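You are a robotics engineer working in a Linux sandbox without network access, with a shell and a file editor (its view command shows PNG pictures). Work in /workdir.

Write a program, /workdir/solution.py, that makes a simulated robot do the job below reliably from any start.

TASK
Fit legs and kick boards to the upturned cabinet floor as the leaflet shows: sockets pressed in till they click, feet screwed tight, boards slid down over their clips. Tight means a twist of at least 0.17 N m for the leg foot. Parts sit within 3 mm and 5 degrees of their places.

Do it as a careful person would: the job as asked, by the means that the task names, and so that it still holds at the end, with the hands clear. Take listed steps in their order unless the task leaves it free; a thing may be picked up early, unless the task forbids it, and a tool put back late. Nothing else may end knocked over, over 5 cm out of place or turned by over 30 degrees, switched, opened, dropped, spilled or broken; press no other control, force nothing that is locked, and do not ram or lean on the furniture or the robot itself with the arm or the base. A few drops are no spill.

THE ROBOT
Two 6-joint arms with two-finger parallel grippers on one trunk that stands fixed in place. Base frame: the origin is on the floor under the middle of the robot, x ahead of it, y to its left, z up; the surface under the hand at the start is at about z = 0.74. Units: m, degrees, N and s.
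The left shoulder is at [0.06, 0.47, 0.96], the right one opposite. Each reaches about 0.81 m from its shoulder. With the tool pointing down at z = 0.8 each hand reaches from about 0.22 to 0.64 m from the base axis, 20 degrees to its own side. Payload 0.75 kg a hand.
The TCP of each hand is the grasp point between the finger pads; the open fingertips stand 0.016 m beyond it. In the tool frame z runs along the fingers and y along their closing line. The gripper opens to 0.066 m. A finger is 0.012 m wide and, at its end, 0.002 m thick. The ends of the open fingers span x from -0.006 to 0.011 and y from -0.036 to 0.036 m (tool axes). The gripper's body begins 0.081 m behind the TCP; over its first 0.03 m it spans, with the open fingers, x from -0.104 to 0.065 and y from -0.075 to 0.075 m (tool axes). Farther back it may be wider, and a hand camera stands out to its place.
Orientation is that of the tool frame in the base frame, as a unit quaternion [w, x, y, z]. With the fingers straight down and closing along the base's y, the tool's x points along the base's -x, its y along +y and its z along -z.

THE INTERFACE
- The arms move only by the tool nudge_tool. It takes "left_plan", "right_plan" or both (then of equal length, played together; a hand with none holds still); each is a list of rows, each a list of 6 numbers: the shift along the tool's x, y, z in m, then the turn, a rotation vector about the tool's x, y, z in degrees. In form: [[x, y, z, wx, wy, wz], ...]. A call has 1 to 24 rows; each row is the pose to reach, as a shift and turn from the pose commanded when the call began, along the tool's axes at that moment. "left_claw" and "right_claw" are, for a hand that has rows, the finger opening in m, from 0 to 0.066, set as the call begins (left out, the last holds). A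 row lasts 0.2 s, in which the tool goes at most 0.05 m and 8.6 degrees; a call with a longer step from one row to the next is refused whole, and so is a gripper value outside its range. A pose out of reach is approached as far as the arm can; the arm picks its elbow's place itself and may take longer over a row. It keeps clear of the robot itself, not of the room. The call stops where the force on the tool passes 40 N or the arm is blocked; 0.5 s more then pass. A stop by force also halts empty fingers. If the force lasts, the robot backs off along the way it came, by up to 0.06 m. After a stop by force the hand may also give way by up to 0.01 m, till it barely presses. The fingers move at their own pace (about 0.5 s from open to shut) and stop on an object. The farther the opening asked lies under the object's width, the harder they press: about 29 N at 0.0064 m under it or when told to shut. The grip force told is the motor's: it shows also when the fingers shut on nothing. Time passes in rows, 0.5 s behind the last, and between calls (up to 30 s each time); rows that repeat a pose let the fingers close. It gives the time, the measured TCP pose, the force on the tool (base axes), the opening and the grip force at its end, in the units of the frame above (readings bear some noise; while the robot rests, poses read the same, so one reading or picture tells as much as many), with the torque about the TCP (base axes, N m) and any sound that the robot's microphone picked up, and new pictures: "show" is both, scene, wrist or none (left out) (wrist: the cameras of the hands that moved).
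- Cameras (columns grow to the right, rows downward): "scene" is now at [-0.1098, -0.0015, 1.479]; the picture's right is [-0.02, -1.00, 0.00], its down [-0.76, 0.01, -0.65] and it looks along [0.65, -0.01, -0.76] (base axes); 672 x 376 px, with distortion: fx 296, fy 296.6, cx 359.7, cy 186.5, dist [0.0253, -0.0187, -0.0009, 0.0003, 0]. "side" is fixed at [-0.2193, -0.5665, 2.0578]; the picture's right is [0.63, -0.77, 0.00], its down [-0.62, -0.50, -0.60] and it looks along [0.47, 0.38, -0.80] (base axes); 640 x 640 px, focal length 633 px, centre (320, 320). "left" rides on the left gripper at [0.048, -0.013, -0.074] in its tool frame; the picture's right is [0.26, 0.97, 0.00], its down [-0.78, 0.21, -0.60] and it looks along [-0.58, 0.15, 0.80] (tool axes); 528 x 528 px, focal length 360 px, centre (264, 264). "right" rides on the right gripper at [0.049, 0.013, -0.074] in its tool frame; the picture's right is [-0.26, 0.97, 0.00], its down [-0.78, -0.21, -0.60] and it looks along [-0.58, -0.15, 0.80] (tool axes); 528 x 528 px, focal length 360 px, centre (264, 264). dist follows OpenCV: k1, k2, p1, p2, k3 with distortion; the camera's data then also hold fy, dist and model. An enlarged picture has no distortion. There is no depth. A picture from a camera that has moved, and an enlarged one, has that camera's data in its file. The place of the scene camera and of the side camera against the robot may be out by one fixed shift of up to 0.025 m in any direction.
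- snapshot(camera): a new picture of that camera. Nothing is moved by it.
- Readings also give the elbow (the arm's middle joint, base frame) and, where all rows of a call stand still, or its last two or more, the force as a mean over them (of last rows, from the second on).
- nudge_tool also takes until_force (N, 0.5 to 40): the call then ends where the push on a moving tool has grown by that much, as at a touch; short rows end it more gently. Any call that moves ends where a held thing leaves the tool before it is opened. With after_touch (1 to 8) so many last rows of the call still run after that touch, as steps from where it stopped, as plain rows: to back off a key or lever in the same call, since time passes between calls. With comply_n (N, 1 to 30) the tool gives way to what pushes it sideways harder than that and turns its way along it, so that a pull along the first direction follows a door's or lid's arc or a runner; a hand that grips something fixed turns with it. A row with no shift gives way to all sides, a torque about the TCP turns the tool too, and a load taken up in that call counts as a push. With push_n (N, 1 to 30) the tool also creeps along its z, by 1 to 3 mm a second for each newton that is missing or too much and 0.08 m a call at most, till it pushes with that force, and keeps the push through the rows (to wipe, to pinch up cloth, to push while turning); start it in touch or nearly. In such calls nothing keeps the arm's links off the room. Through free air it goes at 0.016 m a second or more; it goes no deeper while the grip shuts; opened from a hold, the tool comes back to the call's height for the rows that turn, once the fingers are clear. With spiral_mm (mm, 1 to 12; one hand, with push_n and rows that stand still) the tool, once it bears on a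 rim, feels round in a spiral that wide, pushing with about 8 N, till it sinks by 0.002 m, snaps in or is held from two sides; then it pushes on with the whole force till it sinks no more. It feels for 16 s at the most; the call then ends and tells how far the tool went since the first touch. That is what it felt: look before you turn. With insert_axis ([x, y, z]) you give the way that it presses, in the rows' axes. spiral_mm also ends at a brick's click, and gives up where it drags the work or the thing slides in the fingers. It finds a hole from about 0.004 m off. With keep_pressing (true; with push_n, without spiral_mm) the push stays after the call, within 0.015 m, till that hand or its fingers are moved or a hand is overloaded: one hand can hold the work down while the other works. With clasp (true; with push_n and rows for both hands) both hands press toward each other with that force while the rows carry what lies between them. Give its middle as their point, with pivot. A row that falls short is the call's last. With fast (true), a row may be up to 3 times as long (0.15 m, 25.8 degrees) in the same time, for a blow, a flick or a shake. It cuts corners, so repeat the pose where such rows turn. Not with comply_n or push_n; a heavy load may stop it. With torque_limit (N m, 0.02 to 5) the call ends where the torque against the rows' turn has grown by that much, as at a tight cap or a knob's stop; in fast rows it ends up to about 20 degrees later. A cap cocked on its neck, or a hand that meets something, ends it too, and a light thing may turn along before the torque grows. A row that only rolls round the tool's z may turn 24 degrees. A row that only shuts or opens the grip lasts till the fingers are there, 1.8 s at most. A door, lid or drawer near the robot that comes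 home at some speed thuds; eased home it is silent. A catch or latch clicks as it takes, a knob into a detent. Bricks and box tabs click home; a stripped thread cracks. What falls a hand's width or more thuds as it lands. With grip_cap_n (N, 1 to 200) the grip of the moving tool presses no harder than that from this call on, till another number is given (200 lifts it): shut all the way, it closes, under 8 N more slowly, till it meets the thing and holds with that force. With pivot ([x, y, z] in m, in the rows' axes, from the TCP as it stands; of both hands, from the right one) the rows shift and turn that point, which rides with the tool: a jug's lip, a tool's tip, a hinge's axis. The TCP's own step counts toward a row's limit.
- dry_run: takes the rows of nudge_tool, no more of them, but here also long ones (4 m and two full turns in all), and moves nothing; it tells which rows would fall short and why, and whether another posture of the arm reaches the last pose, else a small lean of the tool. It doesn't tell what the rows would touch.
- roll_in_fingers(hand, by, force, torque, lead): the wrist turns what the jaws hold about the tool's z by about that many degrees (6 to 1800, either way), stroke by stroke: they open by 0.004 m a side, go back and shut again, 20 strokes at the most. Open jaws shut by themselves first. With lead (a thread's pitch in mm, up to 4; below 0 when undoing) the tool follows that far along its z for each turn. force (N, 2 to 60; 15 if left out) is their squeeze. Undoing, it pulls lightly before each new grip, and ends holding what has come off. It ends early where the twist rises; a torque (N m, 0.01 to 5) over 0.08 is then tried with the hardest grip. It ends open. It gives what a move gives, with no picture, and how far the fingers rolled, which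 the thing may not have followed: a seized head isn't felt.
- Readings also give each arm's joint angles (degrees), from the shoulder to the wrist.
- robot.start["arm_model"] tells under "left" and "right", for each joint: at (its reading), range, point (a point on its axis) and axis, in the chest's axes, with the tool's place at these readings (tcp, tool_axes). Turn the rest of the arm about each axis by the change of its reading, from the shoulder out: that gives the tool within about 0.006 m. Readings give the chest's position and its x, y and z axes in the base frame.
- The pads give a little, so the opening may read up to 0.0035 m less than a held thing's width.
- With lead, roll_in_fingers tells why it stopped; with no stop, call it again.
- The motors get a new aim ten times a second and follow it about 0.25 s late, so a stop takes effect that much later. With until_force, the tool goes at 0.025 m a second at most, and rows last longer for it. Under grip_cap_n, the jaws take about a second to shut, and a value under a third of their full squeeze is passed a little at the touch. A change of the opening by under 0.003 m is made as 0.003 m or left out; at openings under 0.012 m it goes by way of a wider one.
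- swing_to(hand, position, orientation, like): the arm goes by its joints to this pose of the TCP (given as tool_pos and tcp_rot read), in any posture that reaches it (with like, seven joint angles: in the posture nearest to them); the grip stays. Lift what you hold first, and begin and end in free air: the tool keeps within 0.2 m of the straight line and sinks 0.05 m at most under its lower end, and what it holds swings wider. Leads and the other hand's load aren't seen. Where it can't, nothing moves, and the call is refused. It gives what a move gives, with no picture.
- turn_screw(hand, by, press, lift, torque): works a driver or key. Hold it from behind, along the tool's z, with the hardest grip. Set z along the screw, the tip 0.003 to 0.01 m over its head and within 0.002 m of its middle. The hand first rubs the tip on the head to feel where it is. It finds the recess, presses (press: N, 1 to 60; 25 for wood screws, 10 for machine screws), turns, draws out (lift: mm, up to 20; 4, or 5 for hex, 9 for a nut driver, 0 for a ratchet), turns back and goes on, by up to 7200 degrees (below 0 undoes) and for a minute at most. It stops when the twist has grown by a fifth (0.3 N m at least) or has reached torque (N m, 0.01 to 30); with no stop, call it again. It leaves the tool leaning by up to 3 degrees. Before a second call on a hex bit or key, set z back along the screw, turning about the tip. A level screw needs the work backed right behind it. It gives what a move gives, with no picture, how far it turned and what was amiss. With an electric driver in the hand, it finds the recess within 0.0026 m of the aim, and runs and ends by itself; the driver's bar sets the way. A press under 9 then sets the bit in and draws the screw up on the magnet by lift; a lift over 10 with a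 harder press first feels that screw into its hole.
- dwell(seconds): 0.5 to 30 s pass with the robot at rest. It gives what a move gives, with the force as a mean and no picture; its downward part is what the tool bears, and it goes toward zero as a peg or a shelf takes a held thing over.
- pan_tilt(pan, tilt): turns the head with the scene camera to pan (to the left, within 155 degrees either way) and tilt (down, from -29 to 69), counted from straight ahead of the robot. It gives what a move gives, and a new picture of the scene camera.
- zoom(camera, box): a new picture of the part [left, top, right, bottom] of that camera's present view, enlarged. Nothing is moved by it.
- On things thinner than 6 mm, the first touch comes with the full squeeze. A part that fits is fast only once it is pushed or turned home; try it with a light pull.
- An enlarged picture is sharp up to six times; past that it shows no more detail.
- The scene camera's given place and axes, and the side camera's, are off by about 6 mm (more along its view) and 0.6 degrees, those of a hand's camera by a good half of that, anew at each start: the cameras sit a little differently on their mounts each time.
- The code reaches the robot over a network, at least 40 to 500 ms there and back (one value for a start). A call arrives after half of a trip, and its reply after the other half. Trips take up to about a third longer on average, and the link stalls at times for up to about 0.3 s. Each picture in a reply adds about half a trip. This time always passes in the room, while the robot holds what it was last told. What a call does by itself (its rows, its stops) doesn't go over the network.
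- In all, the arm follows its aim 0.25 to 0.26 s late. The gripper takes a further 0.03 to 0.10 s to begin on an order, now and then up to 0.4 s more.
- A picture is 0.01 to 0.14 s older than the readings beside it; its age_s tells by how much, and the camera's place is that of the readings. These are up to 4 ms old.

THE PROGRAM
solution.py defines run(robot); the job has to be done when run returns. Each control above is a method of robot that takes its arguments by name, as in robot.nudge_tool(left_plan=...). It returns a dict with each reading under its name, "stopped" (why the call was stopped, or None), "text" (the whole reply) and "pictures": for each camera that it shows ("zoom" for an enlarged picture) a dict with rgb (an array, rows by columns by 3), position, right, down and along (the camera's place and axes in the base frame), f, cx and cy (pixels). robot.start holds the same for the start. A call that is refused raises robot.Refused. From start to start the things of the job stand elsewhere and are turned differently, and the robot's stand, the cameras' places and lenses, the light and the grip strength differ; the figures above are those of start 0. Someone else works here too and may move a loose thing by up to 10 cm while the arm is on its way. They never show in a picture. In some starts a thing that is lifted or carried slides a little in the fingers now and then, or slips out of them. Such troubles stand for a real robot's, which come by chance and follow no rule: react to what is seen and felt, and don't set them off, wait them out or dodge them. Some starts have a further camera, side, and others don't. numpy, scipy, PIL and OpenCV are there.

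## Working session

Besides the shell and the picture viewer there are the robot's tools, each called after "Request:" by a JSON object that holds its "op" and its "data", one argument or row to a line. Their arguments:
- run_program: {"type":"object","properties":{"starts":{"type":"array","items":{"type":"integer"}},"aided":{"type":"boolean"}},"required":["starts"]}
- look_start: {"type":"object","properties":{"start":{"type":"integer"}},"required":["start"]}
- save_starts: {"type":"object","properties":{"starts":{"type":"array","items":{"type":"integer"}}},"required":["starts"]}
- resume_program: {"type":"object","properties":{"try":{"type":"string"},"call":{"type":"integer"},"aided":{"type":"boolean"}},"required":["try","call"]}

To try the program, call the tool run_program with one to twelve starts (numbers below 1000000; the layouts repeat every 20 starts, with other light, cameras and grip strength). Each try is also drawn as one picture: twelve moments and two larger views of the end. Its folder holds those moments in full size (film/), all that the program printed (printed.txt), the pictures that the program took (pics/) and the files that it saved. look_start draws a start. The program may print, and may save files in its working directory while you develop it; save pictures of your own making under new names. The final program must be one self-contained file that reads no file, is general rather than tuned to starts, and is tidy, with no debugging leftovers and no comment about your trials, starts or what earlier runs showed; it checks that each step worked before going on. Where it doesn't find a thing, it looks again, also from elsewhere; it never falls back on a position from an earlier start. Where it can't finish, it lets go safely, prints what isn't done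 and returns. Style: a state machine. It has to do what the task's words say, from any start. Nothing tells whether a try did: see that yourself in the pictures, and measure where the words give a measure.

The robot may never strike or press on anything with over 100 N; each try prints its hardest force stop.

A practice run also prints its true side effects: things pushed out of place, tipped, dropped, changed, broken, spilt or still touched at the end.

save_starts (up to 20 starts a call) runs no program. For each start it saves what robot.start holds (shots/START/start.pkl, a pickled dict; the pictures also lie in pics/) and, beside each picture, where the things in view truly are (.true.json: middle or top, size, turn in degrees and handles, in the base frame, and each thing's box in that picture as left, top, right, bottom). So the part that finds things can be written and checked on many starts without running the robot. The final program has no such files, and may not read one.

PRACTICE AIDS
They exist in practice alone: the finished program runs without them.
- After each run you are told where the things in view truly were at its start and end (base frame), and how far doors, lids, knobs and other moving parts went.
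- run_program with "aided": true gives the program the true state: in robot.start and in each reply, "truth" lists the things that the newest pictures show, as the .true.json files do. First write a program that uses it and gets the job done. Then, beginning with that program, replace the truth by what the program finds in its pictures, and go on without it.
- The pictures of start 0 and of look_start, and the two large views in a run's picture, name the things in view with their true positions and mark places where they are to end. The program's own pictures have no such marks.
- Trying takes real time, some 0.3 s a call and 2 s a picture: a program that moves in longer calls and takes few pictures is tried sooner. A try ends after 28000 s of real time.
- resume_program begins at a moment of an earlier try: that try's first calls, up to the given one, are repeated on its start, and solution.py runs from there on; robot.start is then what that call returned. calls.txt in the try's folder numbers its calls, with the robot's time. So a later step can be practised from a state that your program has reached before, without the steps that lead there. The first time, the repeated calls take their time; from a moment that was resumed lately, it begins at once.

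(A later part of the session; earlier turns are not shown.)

```bash
cd /workdir && cat src/p3_vision.py
```

```text
# ---------------------------------------------------------------- pictures

def camera_pose(picture):
    return pose(picture["position"], Rotation.from_matrix(
        np.array([picture["right"], picture["down"], picture["along"]]).T).as_matrix())


class View:
    """A picture without distortion, and the true pose of its camera."""

    def __init__(self, picture, frame):
        self.rgb, self.frame, self.focal = picture["rgb"], frame, picture["f"]
        self.centre = np.array([picture["cx"], picture["cy"]]) - 0.5
        self.size = np.array(self.rgb.shape[1::-1])
        self.screens, self.grains = [], {}

    def shades(self):
        return np.log(cv2.GaussianBlur(self.rgb.astype(np.float32), (0, 0), 0.7) + 14)

    def grain(self, shrink):
        """The doubled direction of the edges in a shrunk picture, weighted by their clearness."""
        if shrink not in self.grains:
            small = cv2.resize(self.shades, None, fx=1 / shrink, fy=1 / shrink, interpolation=cv2.INTER_AREA)
            dx, dy = (cv2.Scharr(small, -1, *way) / 32 for way in ((1, 0), (0, 1)))
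            xx, xy, yy = (dx * dx).sum(2), (dx * dy).sum(2), (dy * dy).sum(2)
            self.grains[shrink] = cv2.GaussianBlur(np.dstack([xx - yy, 2 * xy]) / (xx + yy + 0.1 ** 2)[..., None], (0, 0), 0.7)
        return self.grains[shrink]

    def sample(self, image, pixels):
        flat = pixels.reshape(-1, pixels.shape[-2], 2).astype(np.float32)
        values = cv2.remap(image, flat, None, cv2.INTER_LINEAR, borderMode=cv2.BORDER_REPLICATE)
        return values.reshape(pixels.shape[:-1] + (-1,))

    def clear(self, points, others=()):
        """Which points are in the picture, and hidden neither by the hand nor by other things."""
        seen = self.shows(self.pixels(points))
        for hulls, frame, margin in [*self.screens, *others]:
            back = inverse(frame)
            seen[seen] = ~hulls.hides(apply(back, points[seen]), apply(back, self.eye[None])[0], margin)
        return seen

    @property
    def eye(self):
        return self.frame[:3, 3]

    def pixels(self, points):
        local = (points - self.eye) @ self.frame[:3, :3]
        return self.focal * local[..., :2] / np.maximum(local[..., 2:], 1e-3) + self.centre

    def shows(self, pixels, margin=2):
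        return ((pixels > margin) & (pixels < self.size - 1 - margin)).all(-1)

    def rays(self, pixels):
        flat = (pixels - self.centre) / self.focal
        return np.concatenate([flat, np.ones_like(flat[..., :1])], -1) @ self.frame[:3, :3].T

    @property
    def matrix(self):
        """Takes a ray in the base's axes to its pixel."""
        return np.array([[self.focal, 0, self.centre[0]], [0, self.focal, self.centre[1]], [0, 0, 1]]) @ self.frame[:3, :3].T

    def box(self, points, margin):
        """The part of the picture to enlarge so as to take in these points."""
        pixels = np.clip(self.pixels(points), 0, self.size)
        spans = np.ptp(pixels, axis=0) + 2 * margin * self.focal / np.linalg.norm(np.mean(points, 0) - self.eye)
        half = np.clip((spans / self.size).max(), 1 / 6, 1) * self.size / 2
        middle = np.clip((pixels.min(0) + pixels.max(0)) / 2, half, self.size - half)
        return np.r_[middle - half, middle + half].round().astype(int).tolist()

    def on_level(self, pixels, height):
        rays = self.rays(pixels)
        return self.eye + rays * (height - self.eye[2]) / rays[..., 2:]


def dark_spots(view):
    """Centres of small dark spots on light wood."""
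    grey = cv2.GaussianBlur(view.rgb[..., 0].astype(np.float32), (0, 0), 0.6)
    ground = cv2.morphologyEx(grey, cv2.MORPH_CLOSE, np.ones((25, 25), np.uint8))
    count, labels, stats, _ = cv2.connectedComponentsWithStats((grey < 0.68 * ground).astype(np.uint8))
    spots = []
    for label in range(1, count):
        x, y, w, h, area = stats[label]
        if not (8 <= area <= 500 and area > 0.55 * w * h
                and view.shows(np.array([[x, y], [x + w, y + h]]), 4).all()):
            continue
        window = np.s_[y - 4:y + h + 4, x - 4:x + w + 4]
        spot = (labels[window] == label).astype(np.uint8)
        near = cv2.dilate(spot, np.ones((5, 5), np.uint8)) > 0
        ring = (cv2.dilate(spot, np.ones((9, 9), np.uint8)) > 0) & ~near
        level = np.median(grey[window][ring])
        weights = np.clip((0.95 * level - grey[window]) / (0.45 * level), 0, 1) * near
        if grey[window][ring].min() > 0.85 * level and weights.sum() > 3:
            spots.append((np.mgrid[window] * weights).sum((1, 2))[::-1] / weights.sum())
    return np.reshape(spots, (-1, 2))


def find_holes(view, least=11):
    """The camera's pose in the floor's frame, from the floor's sixteen holes; else None."""
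    spots = dark_spots(view)
    if len(spots) < least:
        return None
    seen = view.on_level(spots, FLOOR_Z)[:, :2]
    pattern = HOLES[:, :2] @ axis_turn(2, np.arange(-21, 22, 3) * DEG)[:, :2, :2]
    guesses = (pattern[:, None] - pattern[:, :, None])[:, :, None] + seen[:, None]
    guesses = guesses.reshape(-1, len(HOLES), 2)
    misses = np.linalg.norm(guesses[:, :, None] - seen, axis=-1).min(2)
    for guess in guesses[np.argsort(np.minimum(misses, 14 * MM).sum(1))[:12]]:
        for limit in (13 * MM, 8 * MM, 5 * MM):
            distances = np.linalg.norm(guess[:, None] - seen, axis=-1)
            nearest, hit = distances.argmin(1), distances.min(1) < limit
            plane = np.c_[HOLES[:, :2], np.ones(len(HOLES))]
            guess = plane @ np.linalg.lstsq(plane[hit], seen[nearest[hit]])[0]
        if len(set(nearest[hit])) < least:
            continue
        flat = (spots[nearest[hit]] - view.centre) / view.focal
        _, spin, place = cv2.solvePnP(HOLES[hit], flat, np.eye(3), None, flags=cv2.SOLVEPNP_IPPE)
        spin, place = cv2.solvePnPRefineLM(HOLES[hit], flat, np.eye(3), None, spin, place)
        floor = step_pose(np.r_[place.ravel(), spin.ravel()])
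        local = apply(floor, HOLES[hit])
        if abs(local[:, :2] / local[:, 2:] - flat).max() * view.focal < 0.6:
            return inverse(floor)
    return None


class Trace:
    """A shape's edges in one view, each with the steps of colour that lie across it."""

    def __init__(self, view, shape, frame, reach, others=()):
        index, points, sideways, trust = shape.outline(apply(inverse(frame), view.eye[None])[0])
        seen = view.clear(apply(frame, points), others)
        self.view, self.index, self.points, self.trust = view, index[seen], points[seen], trust[seen]
        self.sight = seen.sum() / max(1, len(seen))
        if not seen.any():
            return
        world = apply(frame, self.points)
        self.pixels = view.pixels(world)
        ways = unit(view.pixels(world + MM * shape.tangents[self.index] @ frame[:3, :3].T) - self.pixels)
        self.normals = ways[:, ::-1] * [1, -1]
        across = ((view.pixels(world + MM * sideways[seen] @ frame[:3, :3].T) - self.pixels) * self.normals).sum(1)
        self.normals *= np.where(across < 0, -1, 1)[:, None]
        self.scale = view.focal / np.median((world - view.eye) @ view.frame[:3, 2])
        steps = np.arange(-round(reach * self.scale) - 3, round(reach * self.scale) + 4)
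        line = self.pixels[:, None] + steps[:, None] * self.normals[:, None]
        spread = max(1.0, 0.5 * MM * self.scale)
        profile = np.mean([view.sample(view.shades, line + k * spread * ways[:, None]) for k in (-1, 0, 1)], 0)
        slope = np.linalg.norm(profile[:, 2:] - profile[:, :-2], axis=-1) / 2
        before, here, after = slope[:, :-2], slope[:, 1:-1], slope[:, 2:]
        self.places = steps[2:-2] + np.clip((after - before) / np.maximum(4 * here - 2 * (before + after), 1e-6), -1, 1)
        self.strengths = (here > before) * (here >= after) * here ** 2 / (here ** 2 + 0.06 ** 2)

    def misses(self, frame):
        return ((self.view.pixels(apply(frame, self.points)) - self.pixels) * self.normals).sum(1)

    def pull(self, frame, blur):
        """For each edge point, the way in metres to the likeliest step, and its weight."""
        gaps = self.places - self.misses(frame)[:, None]
        likely = self.strengths * np.exp(-0.5 * (gaps / max(blur * self.scale, 0.7)) ** 2)
        best = np.arange(len(gaps)), likely.argmax(1)
        return gaps[best] / self.scale, likely[best]


def edge_scores(view, shape, frame, shifts, coarse=MM, others=(), most=160):
    """How well the picture's edges suit a shape moved by each of these shifts."""
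    index, points, _, trust = shape.outline(apply(inverse(frame), view.eye[None])[0])
    points = apply(frame, points)
    chosen = np.flatnonzero(view.clear(points, others))
    chosen = chosen[::len(chosen) // most + 1]
    if len(chosen) < 10:
        return np.zeros(len(shifts))
    points, trust = points[chosen], trust[chosen]
    ways = unit(view.pixels(points + MM * shape.tangents[index[chosen]] @ frame[:3, :3].T) - view.pixels(points))
    wanted = -np.c_[ways[:, 0] ** 2 - ways[:, 1] ** 2, 2 * ways.prod(1)] * trust[:, None] / trust.sum()
    shrink = max(1, round(coarse * view.focal / np.linalg.norm(points.mean(0) - view.eye)))
    local, moves = ((points - view.eye) @ view.frame[:3, :3]).astype(np.float32), shifts @ view.frame[:3, :3]
    local = local + moves.astype(np.float32)[:, None]
    pixels = local[..., :2] / local[..., 2:] * np.float32(view.focal / shrink) + np.float32((view.centre + 0.5) / shrink - 0.5)
    return view.sample(view.grain(shrink), pixels).reshape(len(shifts), -1) @ wanted.ravel()


def disc(radius, step):
    """Level shifts on a grid within a radius."""
    ticks = np.arange(-(radius // step), radius // step + 1) * step
    shifts = np.array([[x, y, 0] for x in ticks for y in ticks])
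    return shifts[np.linalg.norm(shifts, axis=1) <= radius]


def spun(frame, centre, spin):
    """A pose turned about a point by a turn given in the base's axes."""
    return pose(centre) @ spin @ pose(-centre) @ frame


def likely_poses(shape, view, frames, shifts, others=(), step=1.2 * MM):
    """Distinct poses from among these, each moved by each shift, the best suited and least moved first."""
    scores = np.array([edge_scores(view, shape, frame, shifts, step, others) for frame in frames])
    scores *= 1 - 0.05 * np.linalg.norm(shifts, axis=1) / abs(shifts).max()
    corners = apply(np.array(frames), shape.corners[::1 + len(shape.corners) // 8])
    while scores.max() > -np.inf:
        which, where = np.unravel_index(scores.argmax(), scores.shape)
        yield pose(shifts[where]) @ frames[which]
        moves = (corners - corners[which])[:, None] + (shifts - shifts[where])[:, None]
        scores[(moves ** 2).sum(-1).max(-1) < (3 * step) ** 2] = -np.inf


def turned(shape, frame, angles, axis=UP):
    """A pose turned about the shape's middle by each of these angles in degrees."""
    centre = apply(frame, shape.middle[None])[0]
    return [spun(frame, centre, step_pose(np.r_[0, 0, 0, axis * angle * DEG])) for angle in angles]


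def search_shape(shape, frame, view, radius, angles=(0,), others=(), step=1.2 * MM):
    """The best suited pose among level shifts and turns of a first guess."""
    return next(likely_poses(shape, view, turned(shape, frame, angles), disc(radius, step), others, step))


LEVEL = (0, 1, 5)
UPRIGHT = (0, 1, 2, 5)
FREE = (0, 1, 2, 3, 4, 5)


def fit_shape(shape, frame, view, free=LEVEL, blurs=(1.5, 0.8, 0.5, 0.3), others=(), slack=(5 * MM, 6 * DEG)):
    """Move a shape onto its edges in a view; give its pose and the share of edges found."""
    basis = np.eye(6)[list(free)]
    middle = pose(apply(frame, shape.middle[None])[0])
    stiffness = np.diag((0.3 * MM / (basis @ np.repeat(slack, 3))) ** 2)
    values, start, share = np.zeros(len(basis)), inverse(middle) @ frame, 0.0

    def moved(values):
        return middle @ step_pose(values @ basis) @ start

    for blur in np.array(blurs) * MM:
        trace = Trace(view, shape, moved(values), 2.5 * blur, others)
        if len(trace.index) < 6:
            return frame, 0.0
        rates = np.array([trace.misses(moved(values + 1e-5 * step)) for step in np.eye(len(basis))]).T / (1e-5 * trace.scale)
        for _ in range(4):
            gaps, weights = trace.pull(moved(values), blur)
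            weighted = rates.T * weights * trace.trust
            values = values + np.linalg.solve(weighted @ rates + stiffness, weighted @ gaps - stiffness @ values)
        share = np.average(weights, weights=trace.trust)
    return moved(values), share


def locate(shape, view, frames, shifts, free, others=(), tries=3, **options):
    """Fit a shape from its likeliest poses; give the best pose and its share of edges."""
    guesses = itertools.islice(likely_poses(shape, view, frames, shifts, others), tries)
    return max((fit_shape(shape, guess, view, free, others=others, **options) for guess in guesses), key=lambda fit: fit[1])


def fit_leaning(shape, frame, view, others=()):
    """Fit a shape that may lean, with its lowest corner kept at its height."""
    free = fit_shape(shape, frame, view, FREE, (2, 1.5, 1, 0.5), others)[0]
    drop = apply(frame, shape.corners)[:, 2].min() - apply(free, shape.corners)[:, 2].min()
    ray = free[:3, 3] - view.eye
    return fit_shape(shape, pose(ray * drop / ray[2]) @ free, view, others=others)
```

```bash
cd /workdir && sed -n 1,270p src/p6_things.py
```

```text
# ---------------------------------------------------------------- things

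def resting(shape, down):
    """A shape's pose when it lies at the origin on the face that looks this way."""
    planes = ConvexHull(shape.corners).equations
    plane = planes[(planes[:, :3] @ down).argmax()]
    frame = pose(rotation=Rotation.align_vectors(-UP, plane[:3])[0].as_matrix())
    return shift(*-(frame[:2, :3] @ shape.middle), -plane[3]) @ frame


@dataclass(eq=False)
class Kind:
    """A sort of thing: its tint is a span of brightness and one of warmth, both against the bench's."""
    name: str
    shape: Shape
    count: int
    tint: tuple
    downs: tuple = ()
    twins: tuple = (np.eye(4),)
    metal: bool = False

    def __post_init__(self):
        shape = self.shape
        self.rests = [resting(shape, down) for down in ((0, 0, -1), *self.downs)]
        points = np.random.default_rng(0).uniform(shape.low, shape.high, (3000, 3))
        self.filling = points[shape.distance(points) < -0.8 * MM][:90]
        self.skin = shape.points[::max(1, len(shape.points) // 200)]

    def span(self, rest):
        """The turn in degrees after which a part that rests in this way looks the same again."""
        return 360 / len([twin for twin in self.twins if np.allclose(twin[:3, :3] @ rest[2, :3], rest[2, :3])])

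    def upright(self, frame):
        return any((frame @ twin)[2, 2] > 0.95 for twin in self.twins)

    def marks(self, frame):
        """Points of a thing in this pose that show its tint; bright metal shows it on top only."""
        points = apply(frame, self.filling)
        if self.metal and abs(frame[2, 2]) > 0.9:
            points[:, 2] = apply(frame, self.shape.corners)[:, 2].max()
        return points


def turns(count):
    return tuple(turn("z", 360 * k / count) for k in range(count))


def flipped(shape, axis):
    return pose(UP * shape.high[2]) @ step_pose(np.r_[0, 0, 0, np.pi * unit(np.array(axis, float))])


def by_bore(frame, view, others=()):
    """A post's pose, turned end for end unless its bore shows where the pose has it."""
    eye = apply(inverse(frame), view.eye[None])[0]
    top = eye[2] > POST.middle[2]
    end = POST.high[2] * top * UP
    spokes = axis_turn(2, np.arange(24) * 15 * DEG)[..., 0]
    rim, bore = (apply(frame, end + radius * MM * spokes) for radius in (13, 9.6))
    seen = view.clear(rim, others) & view.clear(bore, others)
    if unit(eye - end)[2] * (1 if top else -1) < 0.25 or seen.sum() < 8:
        return frame
    outer, inner = (view.sample(view.shades, view.pixels(ring[seen])).mean(1) for ring in (rim, bore))
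    return frame if (np.median(abs(outer - inner)) > 0.15) == top else frame @ flipped(POST, (1, 0, 0))


WOOD, WALNUT = (-0.6, 0.7, 0.09, 0.5), (-1.7, -0.3, 0.1, 0.52)
BOARD_DOWNS = (0, -1, 0), (0, 1, 0), (0, 0, 1)
SOCKETS = Kind("socket", SOCKET, 4, (-4, -0.65, -0.5, -0.02), ((1, 0, 0.26), (0, 0, 1)), turns(4))
POSTS = Kind("post", POST, 4, (-1.5, -0.2, -0.45, -0.08), ((1, 0, 0), (0, 0, 1)), turns(4))
CLIPS = Kind("clip", CLIP, 4, (-1.6, 0.5, 0.55, 3), ((0, 1, 0), (-1, 0, 0)), (np.eye(4), flipped(CLIP, (1, 0, 0))))
FEET = Kind("foot", FOOT, 4, (-4, 1, -0.5, -0.09), ((1, 0, -0.54), (0, 0, 1)), turns(16))
LONG_BOARDS = Kind("long board", LONG_BOARD, 1, WALNUT, BOARD_DOWNS)
SHORT_BOARDS = Kind("short board", SHORT_BOARD, 1, WALNUT, BOARD_DOWNS)
TRIMS = Kind("corner trim", TRIM, 1, (-0.8, 0.3, -0.45, -0.11), ((-1, 0, 0), (1, 0, 0), (1, 1, 0)),
             (np.eye(4), flipped(TRIM, (1, 1, 0))), metal=True)
STRIPS = Kind("strip", STRIP, 1, WOOD, (), turns(2))
RACKS = Kind("rack", RACK, 1, WOOD, (), turns(2))
PANELS = Kind("floor", PANEL, 1, WOOD)
CARDS = Kind("leaflet", CARD, 1, WOOD)
BOARDS = LONG_BOARDS, SHORT_BOARDS
PARTS = *BOARDS, POSTS, FEET, SOCKETS, CLIPS, TRIMS
POCKET = 8 * MM
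BENCH = np.array([[-0.232, -0.67], [0.42, 0.67]])


@dataclass(eq=False)
class Thing:
    """A thing on the bench.

    One that has a seat is fast once it is found pressed or screwed home. Its misfit is the share
    of the tolerance by which it stands off, and it is askew if it is to be shifted within its play.
    """
    kind: Kind
    frame: np.ndarray
    seat: object = None
    score: float = 1.0
    fast: bool = False
    askew: bool = False
    misfit: float = 0.0
    shifts: int = 0
    origin: np.ndarray = None

    @property
    def middle(self):
        return apply(self.frame, self.kind.shape.middle[None])[0]

    @property
    def corners(self):
        return apply(self.frame, self.kind.shape.corners)

    def loosen(self):
        self.seat, self.fast, self.askew, self.misfit, self.origin = None, False, False, 0.0, self.frame

    def distance(self, points):
        return self.kind.shape.distance(apply(inverse(self.frame), points))

    def covers(self, points, margin=0.0):
        """Whether points lie over this thing's base."""
        local, shape = apply(inverse(self.frame), points)[..., :2], self.kind.shape
        return ((local > shape.low[:2] - margin) & (local < shape.high[:2] + margin)).all(-1)


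def screens(things, around=None, margin=1.5 * MM):
    """These things as what may hide another; with a thing given, only its neighbours."""
    return [(thing.kind.shape, thing.frame, margin) for thing in things if around is None or thing is not around
            and np.linalg.norm(thing.middle - around.middle) < thing.kind.shape.radius + around.kind.shape.radius + 0.1]


class Finder:
    """Finds things in one view by their tints and their edges."""

    def __init__(self, view, world):
        self.view, self.world, self.tints = view, world, {}
        self.shrink = max(1, round(1.2 * MM * view.focal / (view.eye[2] - BENCH_Z)))
        ticks = [np.arange(*span, 4 * MM) for span in world.bench.T]
        self.grid = np.stack(np.meshgrid(*ticks, [BENCH_Z]), -1).reshape(-1, 3)
        self.grid = self.grid[view.shows(view.pixels(self.grid))]
        small = cv2.resize(view.shades, None, fx=1 / self.shrink, fy=1 / self.shrink, interpolation=cv2.INTER_AREA)
        pixels = (np.moveaxis(np.indices(small.shape[:2])[::-1], 0, -1) + 0.5) * self.shrink - 0.5
        ground = view.on_level(pixels, BENCH_Z)[..., :2]
        self.unseen = ((ground < world.bench[0]) | (ground > world.bench[1])).any(-1).astype(np.uint8)
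        self.unseen[[0, -1]] = self.unseen[:, [0, -1]] = 1
        for hulls, frame, margin in view.screens:
            self.paint(self.unseen, hulls, frame, 2 * margin)
        small = small - self.bench_shade(small)
        self.brightness, self.warmth = small.mean(2), small[..., 0] - small[..., 2]

    def bench_shade(self, small):
        """The bench's own colour at each pixel, as a smooth surface."""
        y, x = np.indices(small.shape[:2]) / max(small.shape) - 0.5
        terms = np.dstack([x ** i * y ** j for i in range(4) for j in range(4 - i)]).astype(np.float32)
        bare = self.grid[self.sample(self.hidden(self.world.things), self.grid) == 0][::5]
        if len(bare) < 100:
            return np.median(small, (0, 1))
        known, shades = self.sample(terms, bare), self.sample(small, bare)
        level = np.median(shades, 0)
        misses = shades - level
        for width in (0.3, 0.15, 0.1, 0.07):
            weighted = known.T * np.exp(-(misses.mean(1) / width) ** 2 - (misses.std(1) / 0.04) ** 2)
            factors = np.linalg.solve(weighted @ known + 0.02 * np.eye(known.shape[1]), weighted @ (shades - level))
            misses = shades - level - known @ factors
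        return level + terms @ factors

    def pixels(self, points):
        return (self.view.pixels(points) + 0.5) / self.shrink - 0.5

    def sample(self, image, points):
        x, y = np.moveaxis(np.clip(self.pixels(points).round(), 0, np.array(image.shape[1::-1]) - 1).astype(int), -1, 0)
        return image[y, x]

    def paint(self, mask, hulls, frame, margin):
        for cloud in hulls.clouds:
            cloud = apply(frame, cloud)
            depth = ((cloud - self.view.eye) @ self.view.frame[:3, 2]).clip(0.02)
            outline = cv2.convexHull(self.pixels(cloud).clip(-5000, 5000).round().astype(np.int32))
            cv2.fillConvexPoly(mask, outline, 1)
            cv2.polylines(mask, [outline], True, 1, 1 + int(2 * margin * self.view.focal / depth.mean() / self.shrink))

    def hidden(self, things):
        """The pixels that are off the bench, or taken up by the hand or by these things."""
        mask = self.unseen.copy()
        for thing in things:
            self.paint(mask, thing.kind.shape, thing.frame, 1.5 * MM)
        return mask

    def tinted(self, tint):
        """For each pixel, from 1 where it has this tint to -1."""
        if tint not in self.tints:
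            margins = [(self.brightness - tint[0]) / 0.1, (tint[1] - self.brightness) / 0.1,
                       (self.warmth - tint[2]) / 0.04, (tint[3] - self.warmth) / 0.04]
            self.tints[tint] = np.clip(np.minimum.reduce(margins), -1, 1)
        return self.tints[tint]

    def evidence(self, kind, but=None):
        """The kind's tint; where a known thing shows, nothing counts against it, nor for it if they look alike."""
        things = self.world.all(CARDS, *PARTS) if kind in PARTS else self.world.things
        things = [thing for thing in things if thing is not but]
        alike = [thing for thing in things if max(thing.kind.tint[2], kind.tint[2]) < min(thing.kind.tint[3], kind.tint[3])]
        tint = self.tinted(kind.tint)
        return np.where(self.hidden(things), 0.7 * np.maximum(tint, 0) * (1 - self.hidden(alike)), tint)

    def guesses(self, kind, rest, evidence, count):
        """The likeliest rough poses of a kind that rests in this way."""
        shape = kind.shape
        places = self.grid + UP * self.world.support(kind, self.grid)[:, None]
        near = cv2.dilate(cv2.blur(evidence, (3, 3)), np.ones((17, 17), np.uint8))
        places = places[self.sample(near, places + UP * kind.marks(rest)[:, 2].mean()) > 0.3]
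        for card in self.world.all(CARDS):
            local = apply(inverse(card.frame), places)
            places = places[(local[:, 0] < -5 * MM) | (abs(local[:, 1]) > CARD.high[1])]
        reach = np.linalg.norm(apply(rest, shape.corners)[:, :2], axis=1).max()
        span = kind.span(rest)
        angles = np.linspace(0, span, round(span * DEG * reach / (6 * MM)), endpoint=False)
        cells = np.unique((places[:, :2] // 0.12) @ [1, 100], return_inverse=True)[1]
        fills, groups = [], []
        for k, angle in enumerate(angles):
            points = kind.marks(turn("z", angle) @ rest)
            fill = self.sample(evidence, places[:, None] + points[:10]).mean(1)
            fill[fill > -0.1] = self.sample(evidence, places[fill > -0.1, None] + points[10:]).mean(1)
            fills.append(fill)
            groups += [(fill[cells == cell].max(), k, cell) for cell in np.unique(cells[fill > 0.1])]
        rows = []
        for best, k, cell in sorted(groups)[-200:]:
            chosen = (cells == cell) & (fills[k] > max(0.1, best - 0.45))
            centre = places[chosen].mean(0)
            guess = Thing(kind, pose(centre) @ turn("z", angles[k]) @ rest)
            others = screens(self.world.all(*PARTS), guess)
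            edges = edge_scores(self.view, shape, guess.frame, places[chosen] - centre, 3 * MM, others)
            rows += list(np.c_[edges * (1 + fills[k][chosen]), np.full(len(edges), angles[k]), places[chosen]])
        rows = np.reshape(rows, (-1, 5))
        while count and len(rows):
            _, angle, *place = rows[rows[:, 0].argmax()]
            yield pose(place) @ turn("z", angle) @ rest, 2 * MM / reach / DEG
            alike = abs((rows[:, 1] - angle + span / 2) % span - span / 2) < 50
            rows, count = rows[~alike | (np.linalg.norm(rows[:, 2:] - place, axis=1) > 0.016)], count - 1

    def rate(self, thing, evidence=None):
        """Score how well a thing shows at its place; give how much of it is in sight, and the edges it explains."""
        shape, others = thing.kind.shape, screens(self.world.things, thing)
        trace = Trace(self.view, shape, thing.frame, 1.5 * MM, others)
        thing.score = 0.0
        if len(trace.index) < 12:
            return 0.0, 0.0
        weights, trust = trace.pull(thing.frame, 0.5 * MM)[1], trace.trust
        evidence = self.evidence(thing.kind, thing) if evidence is None else evidence
        votes = self.sample(evidence, thing.kind.marks(thing.frame))
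        tint = np.clip(0.4 + votes.sum() / (abs(votes).sum() + 12), 0, 1)
        thing.score = tint * np.average(weights, weights=trust) * min(1.0, 0.5 + trace.sight)
        return trace.sight, (tint * weights - 0.3) @ trust * shape.spacing

    def refine(self, thing, radius, angles=(0,)):
        """The pose near a thing's own in which it shows best."""
        shape, others = thing.kind.shape, screens(self.world.things, thing)
        frame = search_shape(shape, thing.frame, self.view, radius, angles, others, 1.5 * MM)
        return fit_shape(shape, frame, self.view, blurs=(1.5, 0.8, 0.5), others=others)[0]

    def candidates(self, kind, lying):
        evidence = self.evidence(kind).astype(np.float32)
        count = 4 + self.world.missing(kind) * (4 if kind in (CLIPS, TRIMS) else 1)
        upright = [kind.rests[0]] + [shift(z=POCKET) @ kind.rests[0]] * (kind in BOARDS)
        guesses = [guess for rest in upright + kind.rests[1:] * lying for guess in self.guesses(kind, rest, evidence, count)]
        for frame, angle in guesses + [(frame, 1) for frame in self.world.niches(kind)]:
            thing = Thing(kind, frame)
            thing.frame = self.refine(thing, 6.1 * MM, (-angle, 0, angle))
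            yield self.rate(thing, evidence)[1] * (1.15 if frame[2, 2] > 0.9 else 1), thing

    def add(self, kinds, least, lying=False):
        """Put the best suited things of these kinds into the world, up to their numbers."""
        found = [one for kind in kinds if self.world.missing(kind) for one in self.candidates(kind, lying)]
        for _, thing in sorted(found, key=lambda one: -one[0]):
```

```bash
cd /workdir && sed -n 271,483p src/p6_things.py
```

```text
            if self.world.missing(thing.kind) and not self.world.overlaps(thing):
                self.rate(thing)
                if thing.score > least + 0.2 * self.world.refuted(thing):
                    self.world.things.append(thing)

    def review(self):
        """Drop the loose things that no longer show where they were; whether there were any."""
        gone = []
        for thing in self.world.loose(*PARTS, STRIPS, RACKS):
            frame, before = thing.frame, thing.score
            thing.frame = self.refine(thing, 4.6 * MM)
            if self.rate(thing)[0] > 0.35 and thing.score < min(0.3, 0.5 * before):
                gone.append(thing)
            thing.frame, thing.score = frame, max(thing.score, 0.8 * before)
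        self.world.things = [thing for thing in self.world.things if thing not in gone]
        return bool(gone)

    def judge(self, thing):
        """Measure a fitted board or trim; a board is loose if it is beside its seat, and stays once the trim is on."""
        seat, middle = thing.seat, pose(thing.kind.shape.middle)
        thing.frame = self.refine(thing, 6 * MM, range(-9, 10, 3)) if thing.kind is TRIMS else self.refine(thing, 0.04)
        x, y, *_, angle = pose_step(inverse(self.world.home(seat) @ middle) @ thing.frame @ middle)
        misfit = max(np.hypot(x, y) / (3 * MM), abs(angle) / (5 * DEG))
        if thing.kind is TRIMS:
            thing.misfit, thing.askew = misfit, thing.shifts < 3 and misfit > 0.75
        elif misfit > 2:
            thing.loosen()
        elif self.world.empty(STEPS[-1]):
            thing.misfit, thing.askew = misfit, thing.shifts < 4 and (misfit > 0.87 or seat.away * x < 1.2 * MM)

    def add_card(self):
        shifts = disc(0.16, 3 * MM)
        shifts = shifts[abs(shifts[:, 0]) < 0.05]
        frames = [self.world.floor @ shift(0.265, 0, BENCH_Z - FLOOR_Z) @ turn("z", angle) @ turn("y", 25)
                  for angle in range(-15, 16)]
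        scores = np.array([edge_scores(self.view, CARD, frame, shifts, 3 * MM) for frame in frames])
        which, where = np.unravel_index(scores.argmax(), scores.shape)
        self.world.things.append(Thing(CARDS, pose(shifts[where]) @ frames[which]))

    def complete(self):
        """Look for all that is missing: first for what shows clearly, then for the rest."""
        if self.world.missing(CARDS):
            self.add_card()
        self.add((STRIPS,), 0.06)
        self.add(BOARDS, 0.35, lying=True)
        self.add((RACKS,), 0.15)
        for least, lying in ((0.58, False), (0.45, True), (0.33, True)):
            self.add(PARTS, least, lying)
        self.add((STRIPS, RACKS), 0.15)

    def find_floor(self):
        """Follow the cabinet floor, which is loose, to where it now lies."""
        world = self.world
        others = screens(world.things, world.panel)
        for radius, angles, step in ((0.012, range(-2, 3), 1.2 * MM), (0.12, range(-30, 31), 3 * MM)):
            frame = search_shape(PANEL, world.floor, self.view, radius, angles, others, step)
            frame, share = fit_shape(PANEL, frame, self.view, blurs=(3, 1.5, 0.8, 0.5, 0.3), others=others)
            if share > 0.5:
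                return world.move_floor(frame)
        raise Trouble("the cabinet floor was not made out")


@dataclass(eq=False)
class Seat:
    """A part's place in the floor's frame, what guides it, how deep it goes, and how far short it is let go.

    For a board, away is the sense along its length that leads from the corner.
    """
    kind: Kind
    frame: np.ndarray
    guides: tuple
    depth: float
    short: float = 0.0
    away: int = 0

    def aside(self, lengthwise, outward):
        """A board's shift by so many millimetres away from the corner and from the legs."""
        return shift(self.away * lengthwise * MM, -abs(self.away) * outward * MM)

    @property
    def ease(self):
        """The shift within its play that leaves room between the trim and the boards' ends."""
        return shift(-0.6 * MM, -0.6 * MM) if self.kind is TRIMS else self.aside(1.9, 0.4)


def on_leg(kind, leg, guide, bottom, depth, angle=0, short=0):
    return Seat(kind, pose(LEGS[leg] + bottom * MM * UP) @ turn("z", angle), (guide,), depth * MM, short * MM)


# The leaflet's steps. Legs are numbered front left, front right, back right, back left.
STEPS = (
    [on_leg(SOCKETS, leg, PANELS, -11, 11) for leg in (3, 2, 0, 1)],
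    [on_leg(POSTS, leg, SOCKETS, 5, 24) for leg in (3, 2, 0, 1)],
    [on_leg(CLIPS, leg, POSTS, 29, 56, 180) for leg in (0, 1)],
    [on_leg(CLIPS, 2, POSTS, 29, 56, -90), on_leg(CLIPS, 1, POSTS, 43, 42, -90)],
    [on_leg(FEET, leg, POSTS, 63.7, 21.2, short=12) for leg in (3, 2, 0, 1)],
    [Seat(LONG_BOARDS, shift(-100.8 * MM, 15 * MM) @ turn("z", -90), (CLIPS,), 43 * MM, away=-1)],
    [Seat(SHORT_BOARDS, shift(7.5 * MM, -120.8 * MM), (CLIPS,), 57 * MM, away=1)],
    [Seat(TRIMS, shift(-108.8 * MM, -128.8 * MM), BOARDS, 90 * MM, 16 * MM)])
SEATS = [seat for step in STEPS for seat in step]


class World:
    """What is known to be on the bench, and what went wrong so far."""

    def __init__(self, floor):
        self.panel = Thing(PANELS, floor)
        self.things, self.bench = [self.panel], BENCH + floor[:2, 3]
        self.failures, self.phantoms = [], []

    @property
    def floor(self):
        return self.panel.frame

    def home(self, seat):
        return self.floor @ seat.frame

    def berth(self, seat):
        """Where a part stands when it is let go in a seat."""
        return raised(self.home(seat), seat.short)

    def guides(self, seat):
        """The things along which a part slides into a seat, the lowest first."""
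        near = self.touching(Thing(seat.kind, self.home(seat)))
        return sorted((thing for thing in near if thing.kind in seat.guides and (thing.seat or thing.kind is PANELS)),
                      key=lambda thing: round(thing.frame[2, 3], 3))

    def mouth(self, seat, guide):
        """The point at which a part enters a guide."""
        points, top = apply(self.home(seat), seat.kind.shape.points), guide.corners[:, 2].max()
        near = points[guide.distance(points) < 3 * MM]
        return np.r_[(near.min(0) + near.max(0))[:2] / 2, top]

    def all(self, *kinds):
        return [thing for thing in self.things if thing.kind in kinds]

    def loose(self, *kinds):
        return [thing for thing in self.all(*kinds) if not thing.seat]

    def unfinished(self):
        return [thing for thing in self.things if thing.seat and (thing.askew or not thing.fast)]

    def missing(self, kind):
        return kind.count - len(self.all(kind))

    def empty(self, seats):
        filled = [thing.seat for thing in self.things]
        return [seat for seat in seats if seat not in filled]

    def open_seats(self):
        """The seats still to be filled in the first step that is not done."""
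        return next(filter(None, map(self.empty, STEPS)), [])

    def niches(self, kind):
        """Poses inside other things in which one of this kind may stand."""
        if kind is RACKS:
            return [raised(board.frame @ shift(x * MM, y * MM), BENCH_Z - board.frame[2, 3]) for board in self.loose(*BOARDS)
                    if board.kind.upright(board.frame) for x in range(-30, 31, 10) for y in (-46, 30)]
        return [frame for seat in self.open_seats() if seat.kind is kind for frame in (self.home(seat), self.berth(seat))]

    def adopt(self):
        """Count the loose parts that stand in an open seat as put there."""
        for thing, seat in itertools.product(self.loose(*PARTS), self.open_seats()):
            if thing.kind is seat.kind and not thing.seat and self.empty([seat]):
                for frame, twin in itertools.product((self.home(seat), self.berth(seat)), thing.kind.twins):
                    if (np.array(gap(thing.frame @ twin, frame)) < (4 * MM, 12 * DEG)).all():
                        thing.seat, thing.frame = seat, frame

    def touching(self, thing):
        points = apply(thing.frame, thing.kind.shape.points)
        return [other for other in self.things if other is not thing and other.distance(points).min() < 3 * MM]

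    def refuted(self, thing):
        """How often a closer look found no such thing at this place."""
        return sum(other.kind is thing.kind and np.linalg.norm(other.middle - thing.middle) < 0.012 for other in self.phantoms)

    def mishaps(self, arm, tools):
        """The extra cost of tool poses that are like those in which something went wrong."""
        costs = np.zeros(len(tools))
        for failed in (tool for other, tool in self.failures if other is arm):
            near = np.linalg.norm(tools[:, :2, 3] - failed[:2, 3], axis=1) < 0.035
            costs += 2.0 * near * ((tools[:, :3, :3] * failed[:3, :3]).sum((1, 2)) > 2.9)
        return costs

    def move_floor(self, frame):
        for thing in self.things:
            if thing is not self.panel and (thing.seat or self.on_floor(thing)):
                thing.frame = frame @ inverse(self.floor) @ thing.frame
        self.panel.frame = frame

    def on_floor(self, thing):
        return self.panel.covers(thing.middle[None])[0]

    def support(self, kind, points):
        """How far above the bench a thing of this kind stands at these points."""
        heights = np.zeros(len(points))
        for holder, kinds, height in ((PANELS, PARTS, FLOOR_Z - BENCH_Z), (STRIPS, (FEET,), POCKET)):
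            for thing in self.all(holder) if kind in kinds else ():
                heights[thing.covers(points)] = height
        return heights

    def overlaps(self, thing):
        points = apply(thing.frame, thing.kind.filling)
        rivals = self.all(*PARTS) if thing.kind in PARTS else self.things
        return any((other.distance(points) < (-MM if other.seat else 3 * MM)).mean() > (0.5 if other.seat else 0.08)
                   for other in rivals if other is not thing)

    def foreseen(self, kind):
        """This world with all that is fitted before the last part of a kind, and that part's seat."""
        seat = [seat for seat in SEATS if seat.kind is kind][-1]
        later = copy.copy(self)
        later.things = self.things + [Thing(other.kind, self.home(other), other) for other in self.empty(SEATS[:SEATS.index(seat)])]
        return later, seat
```

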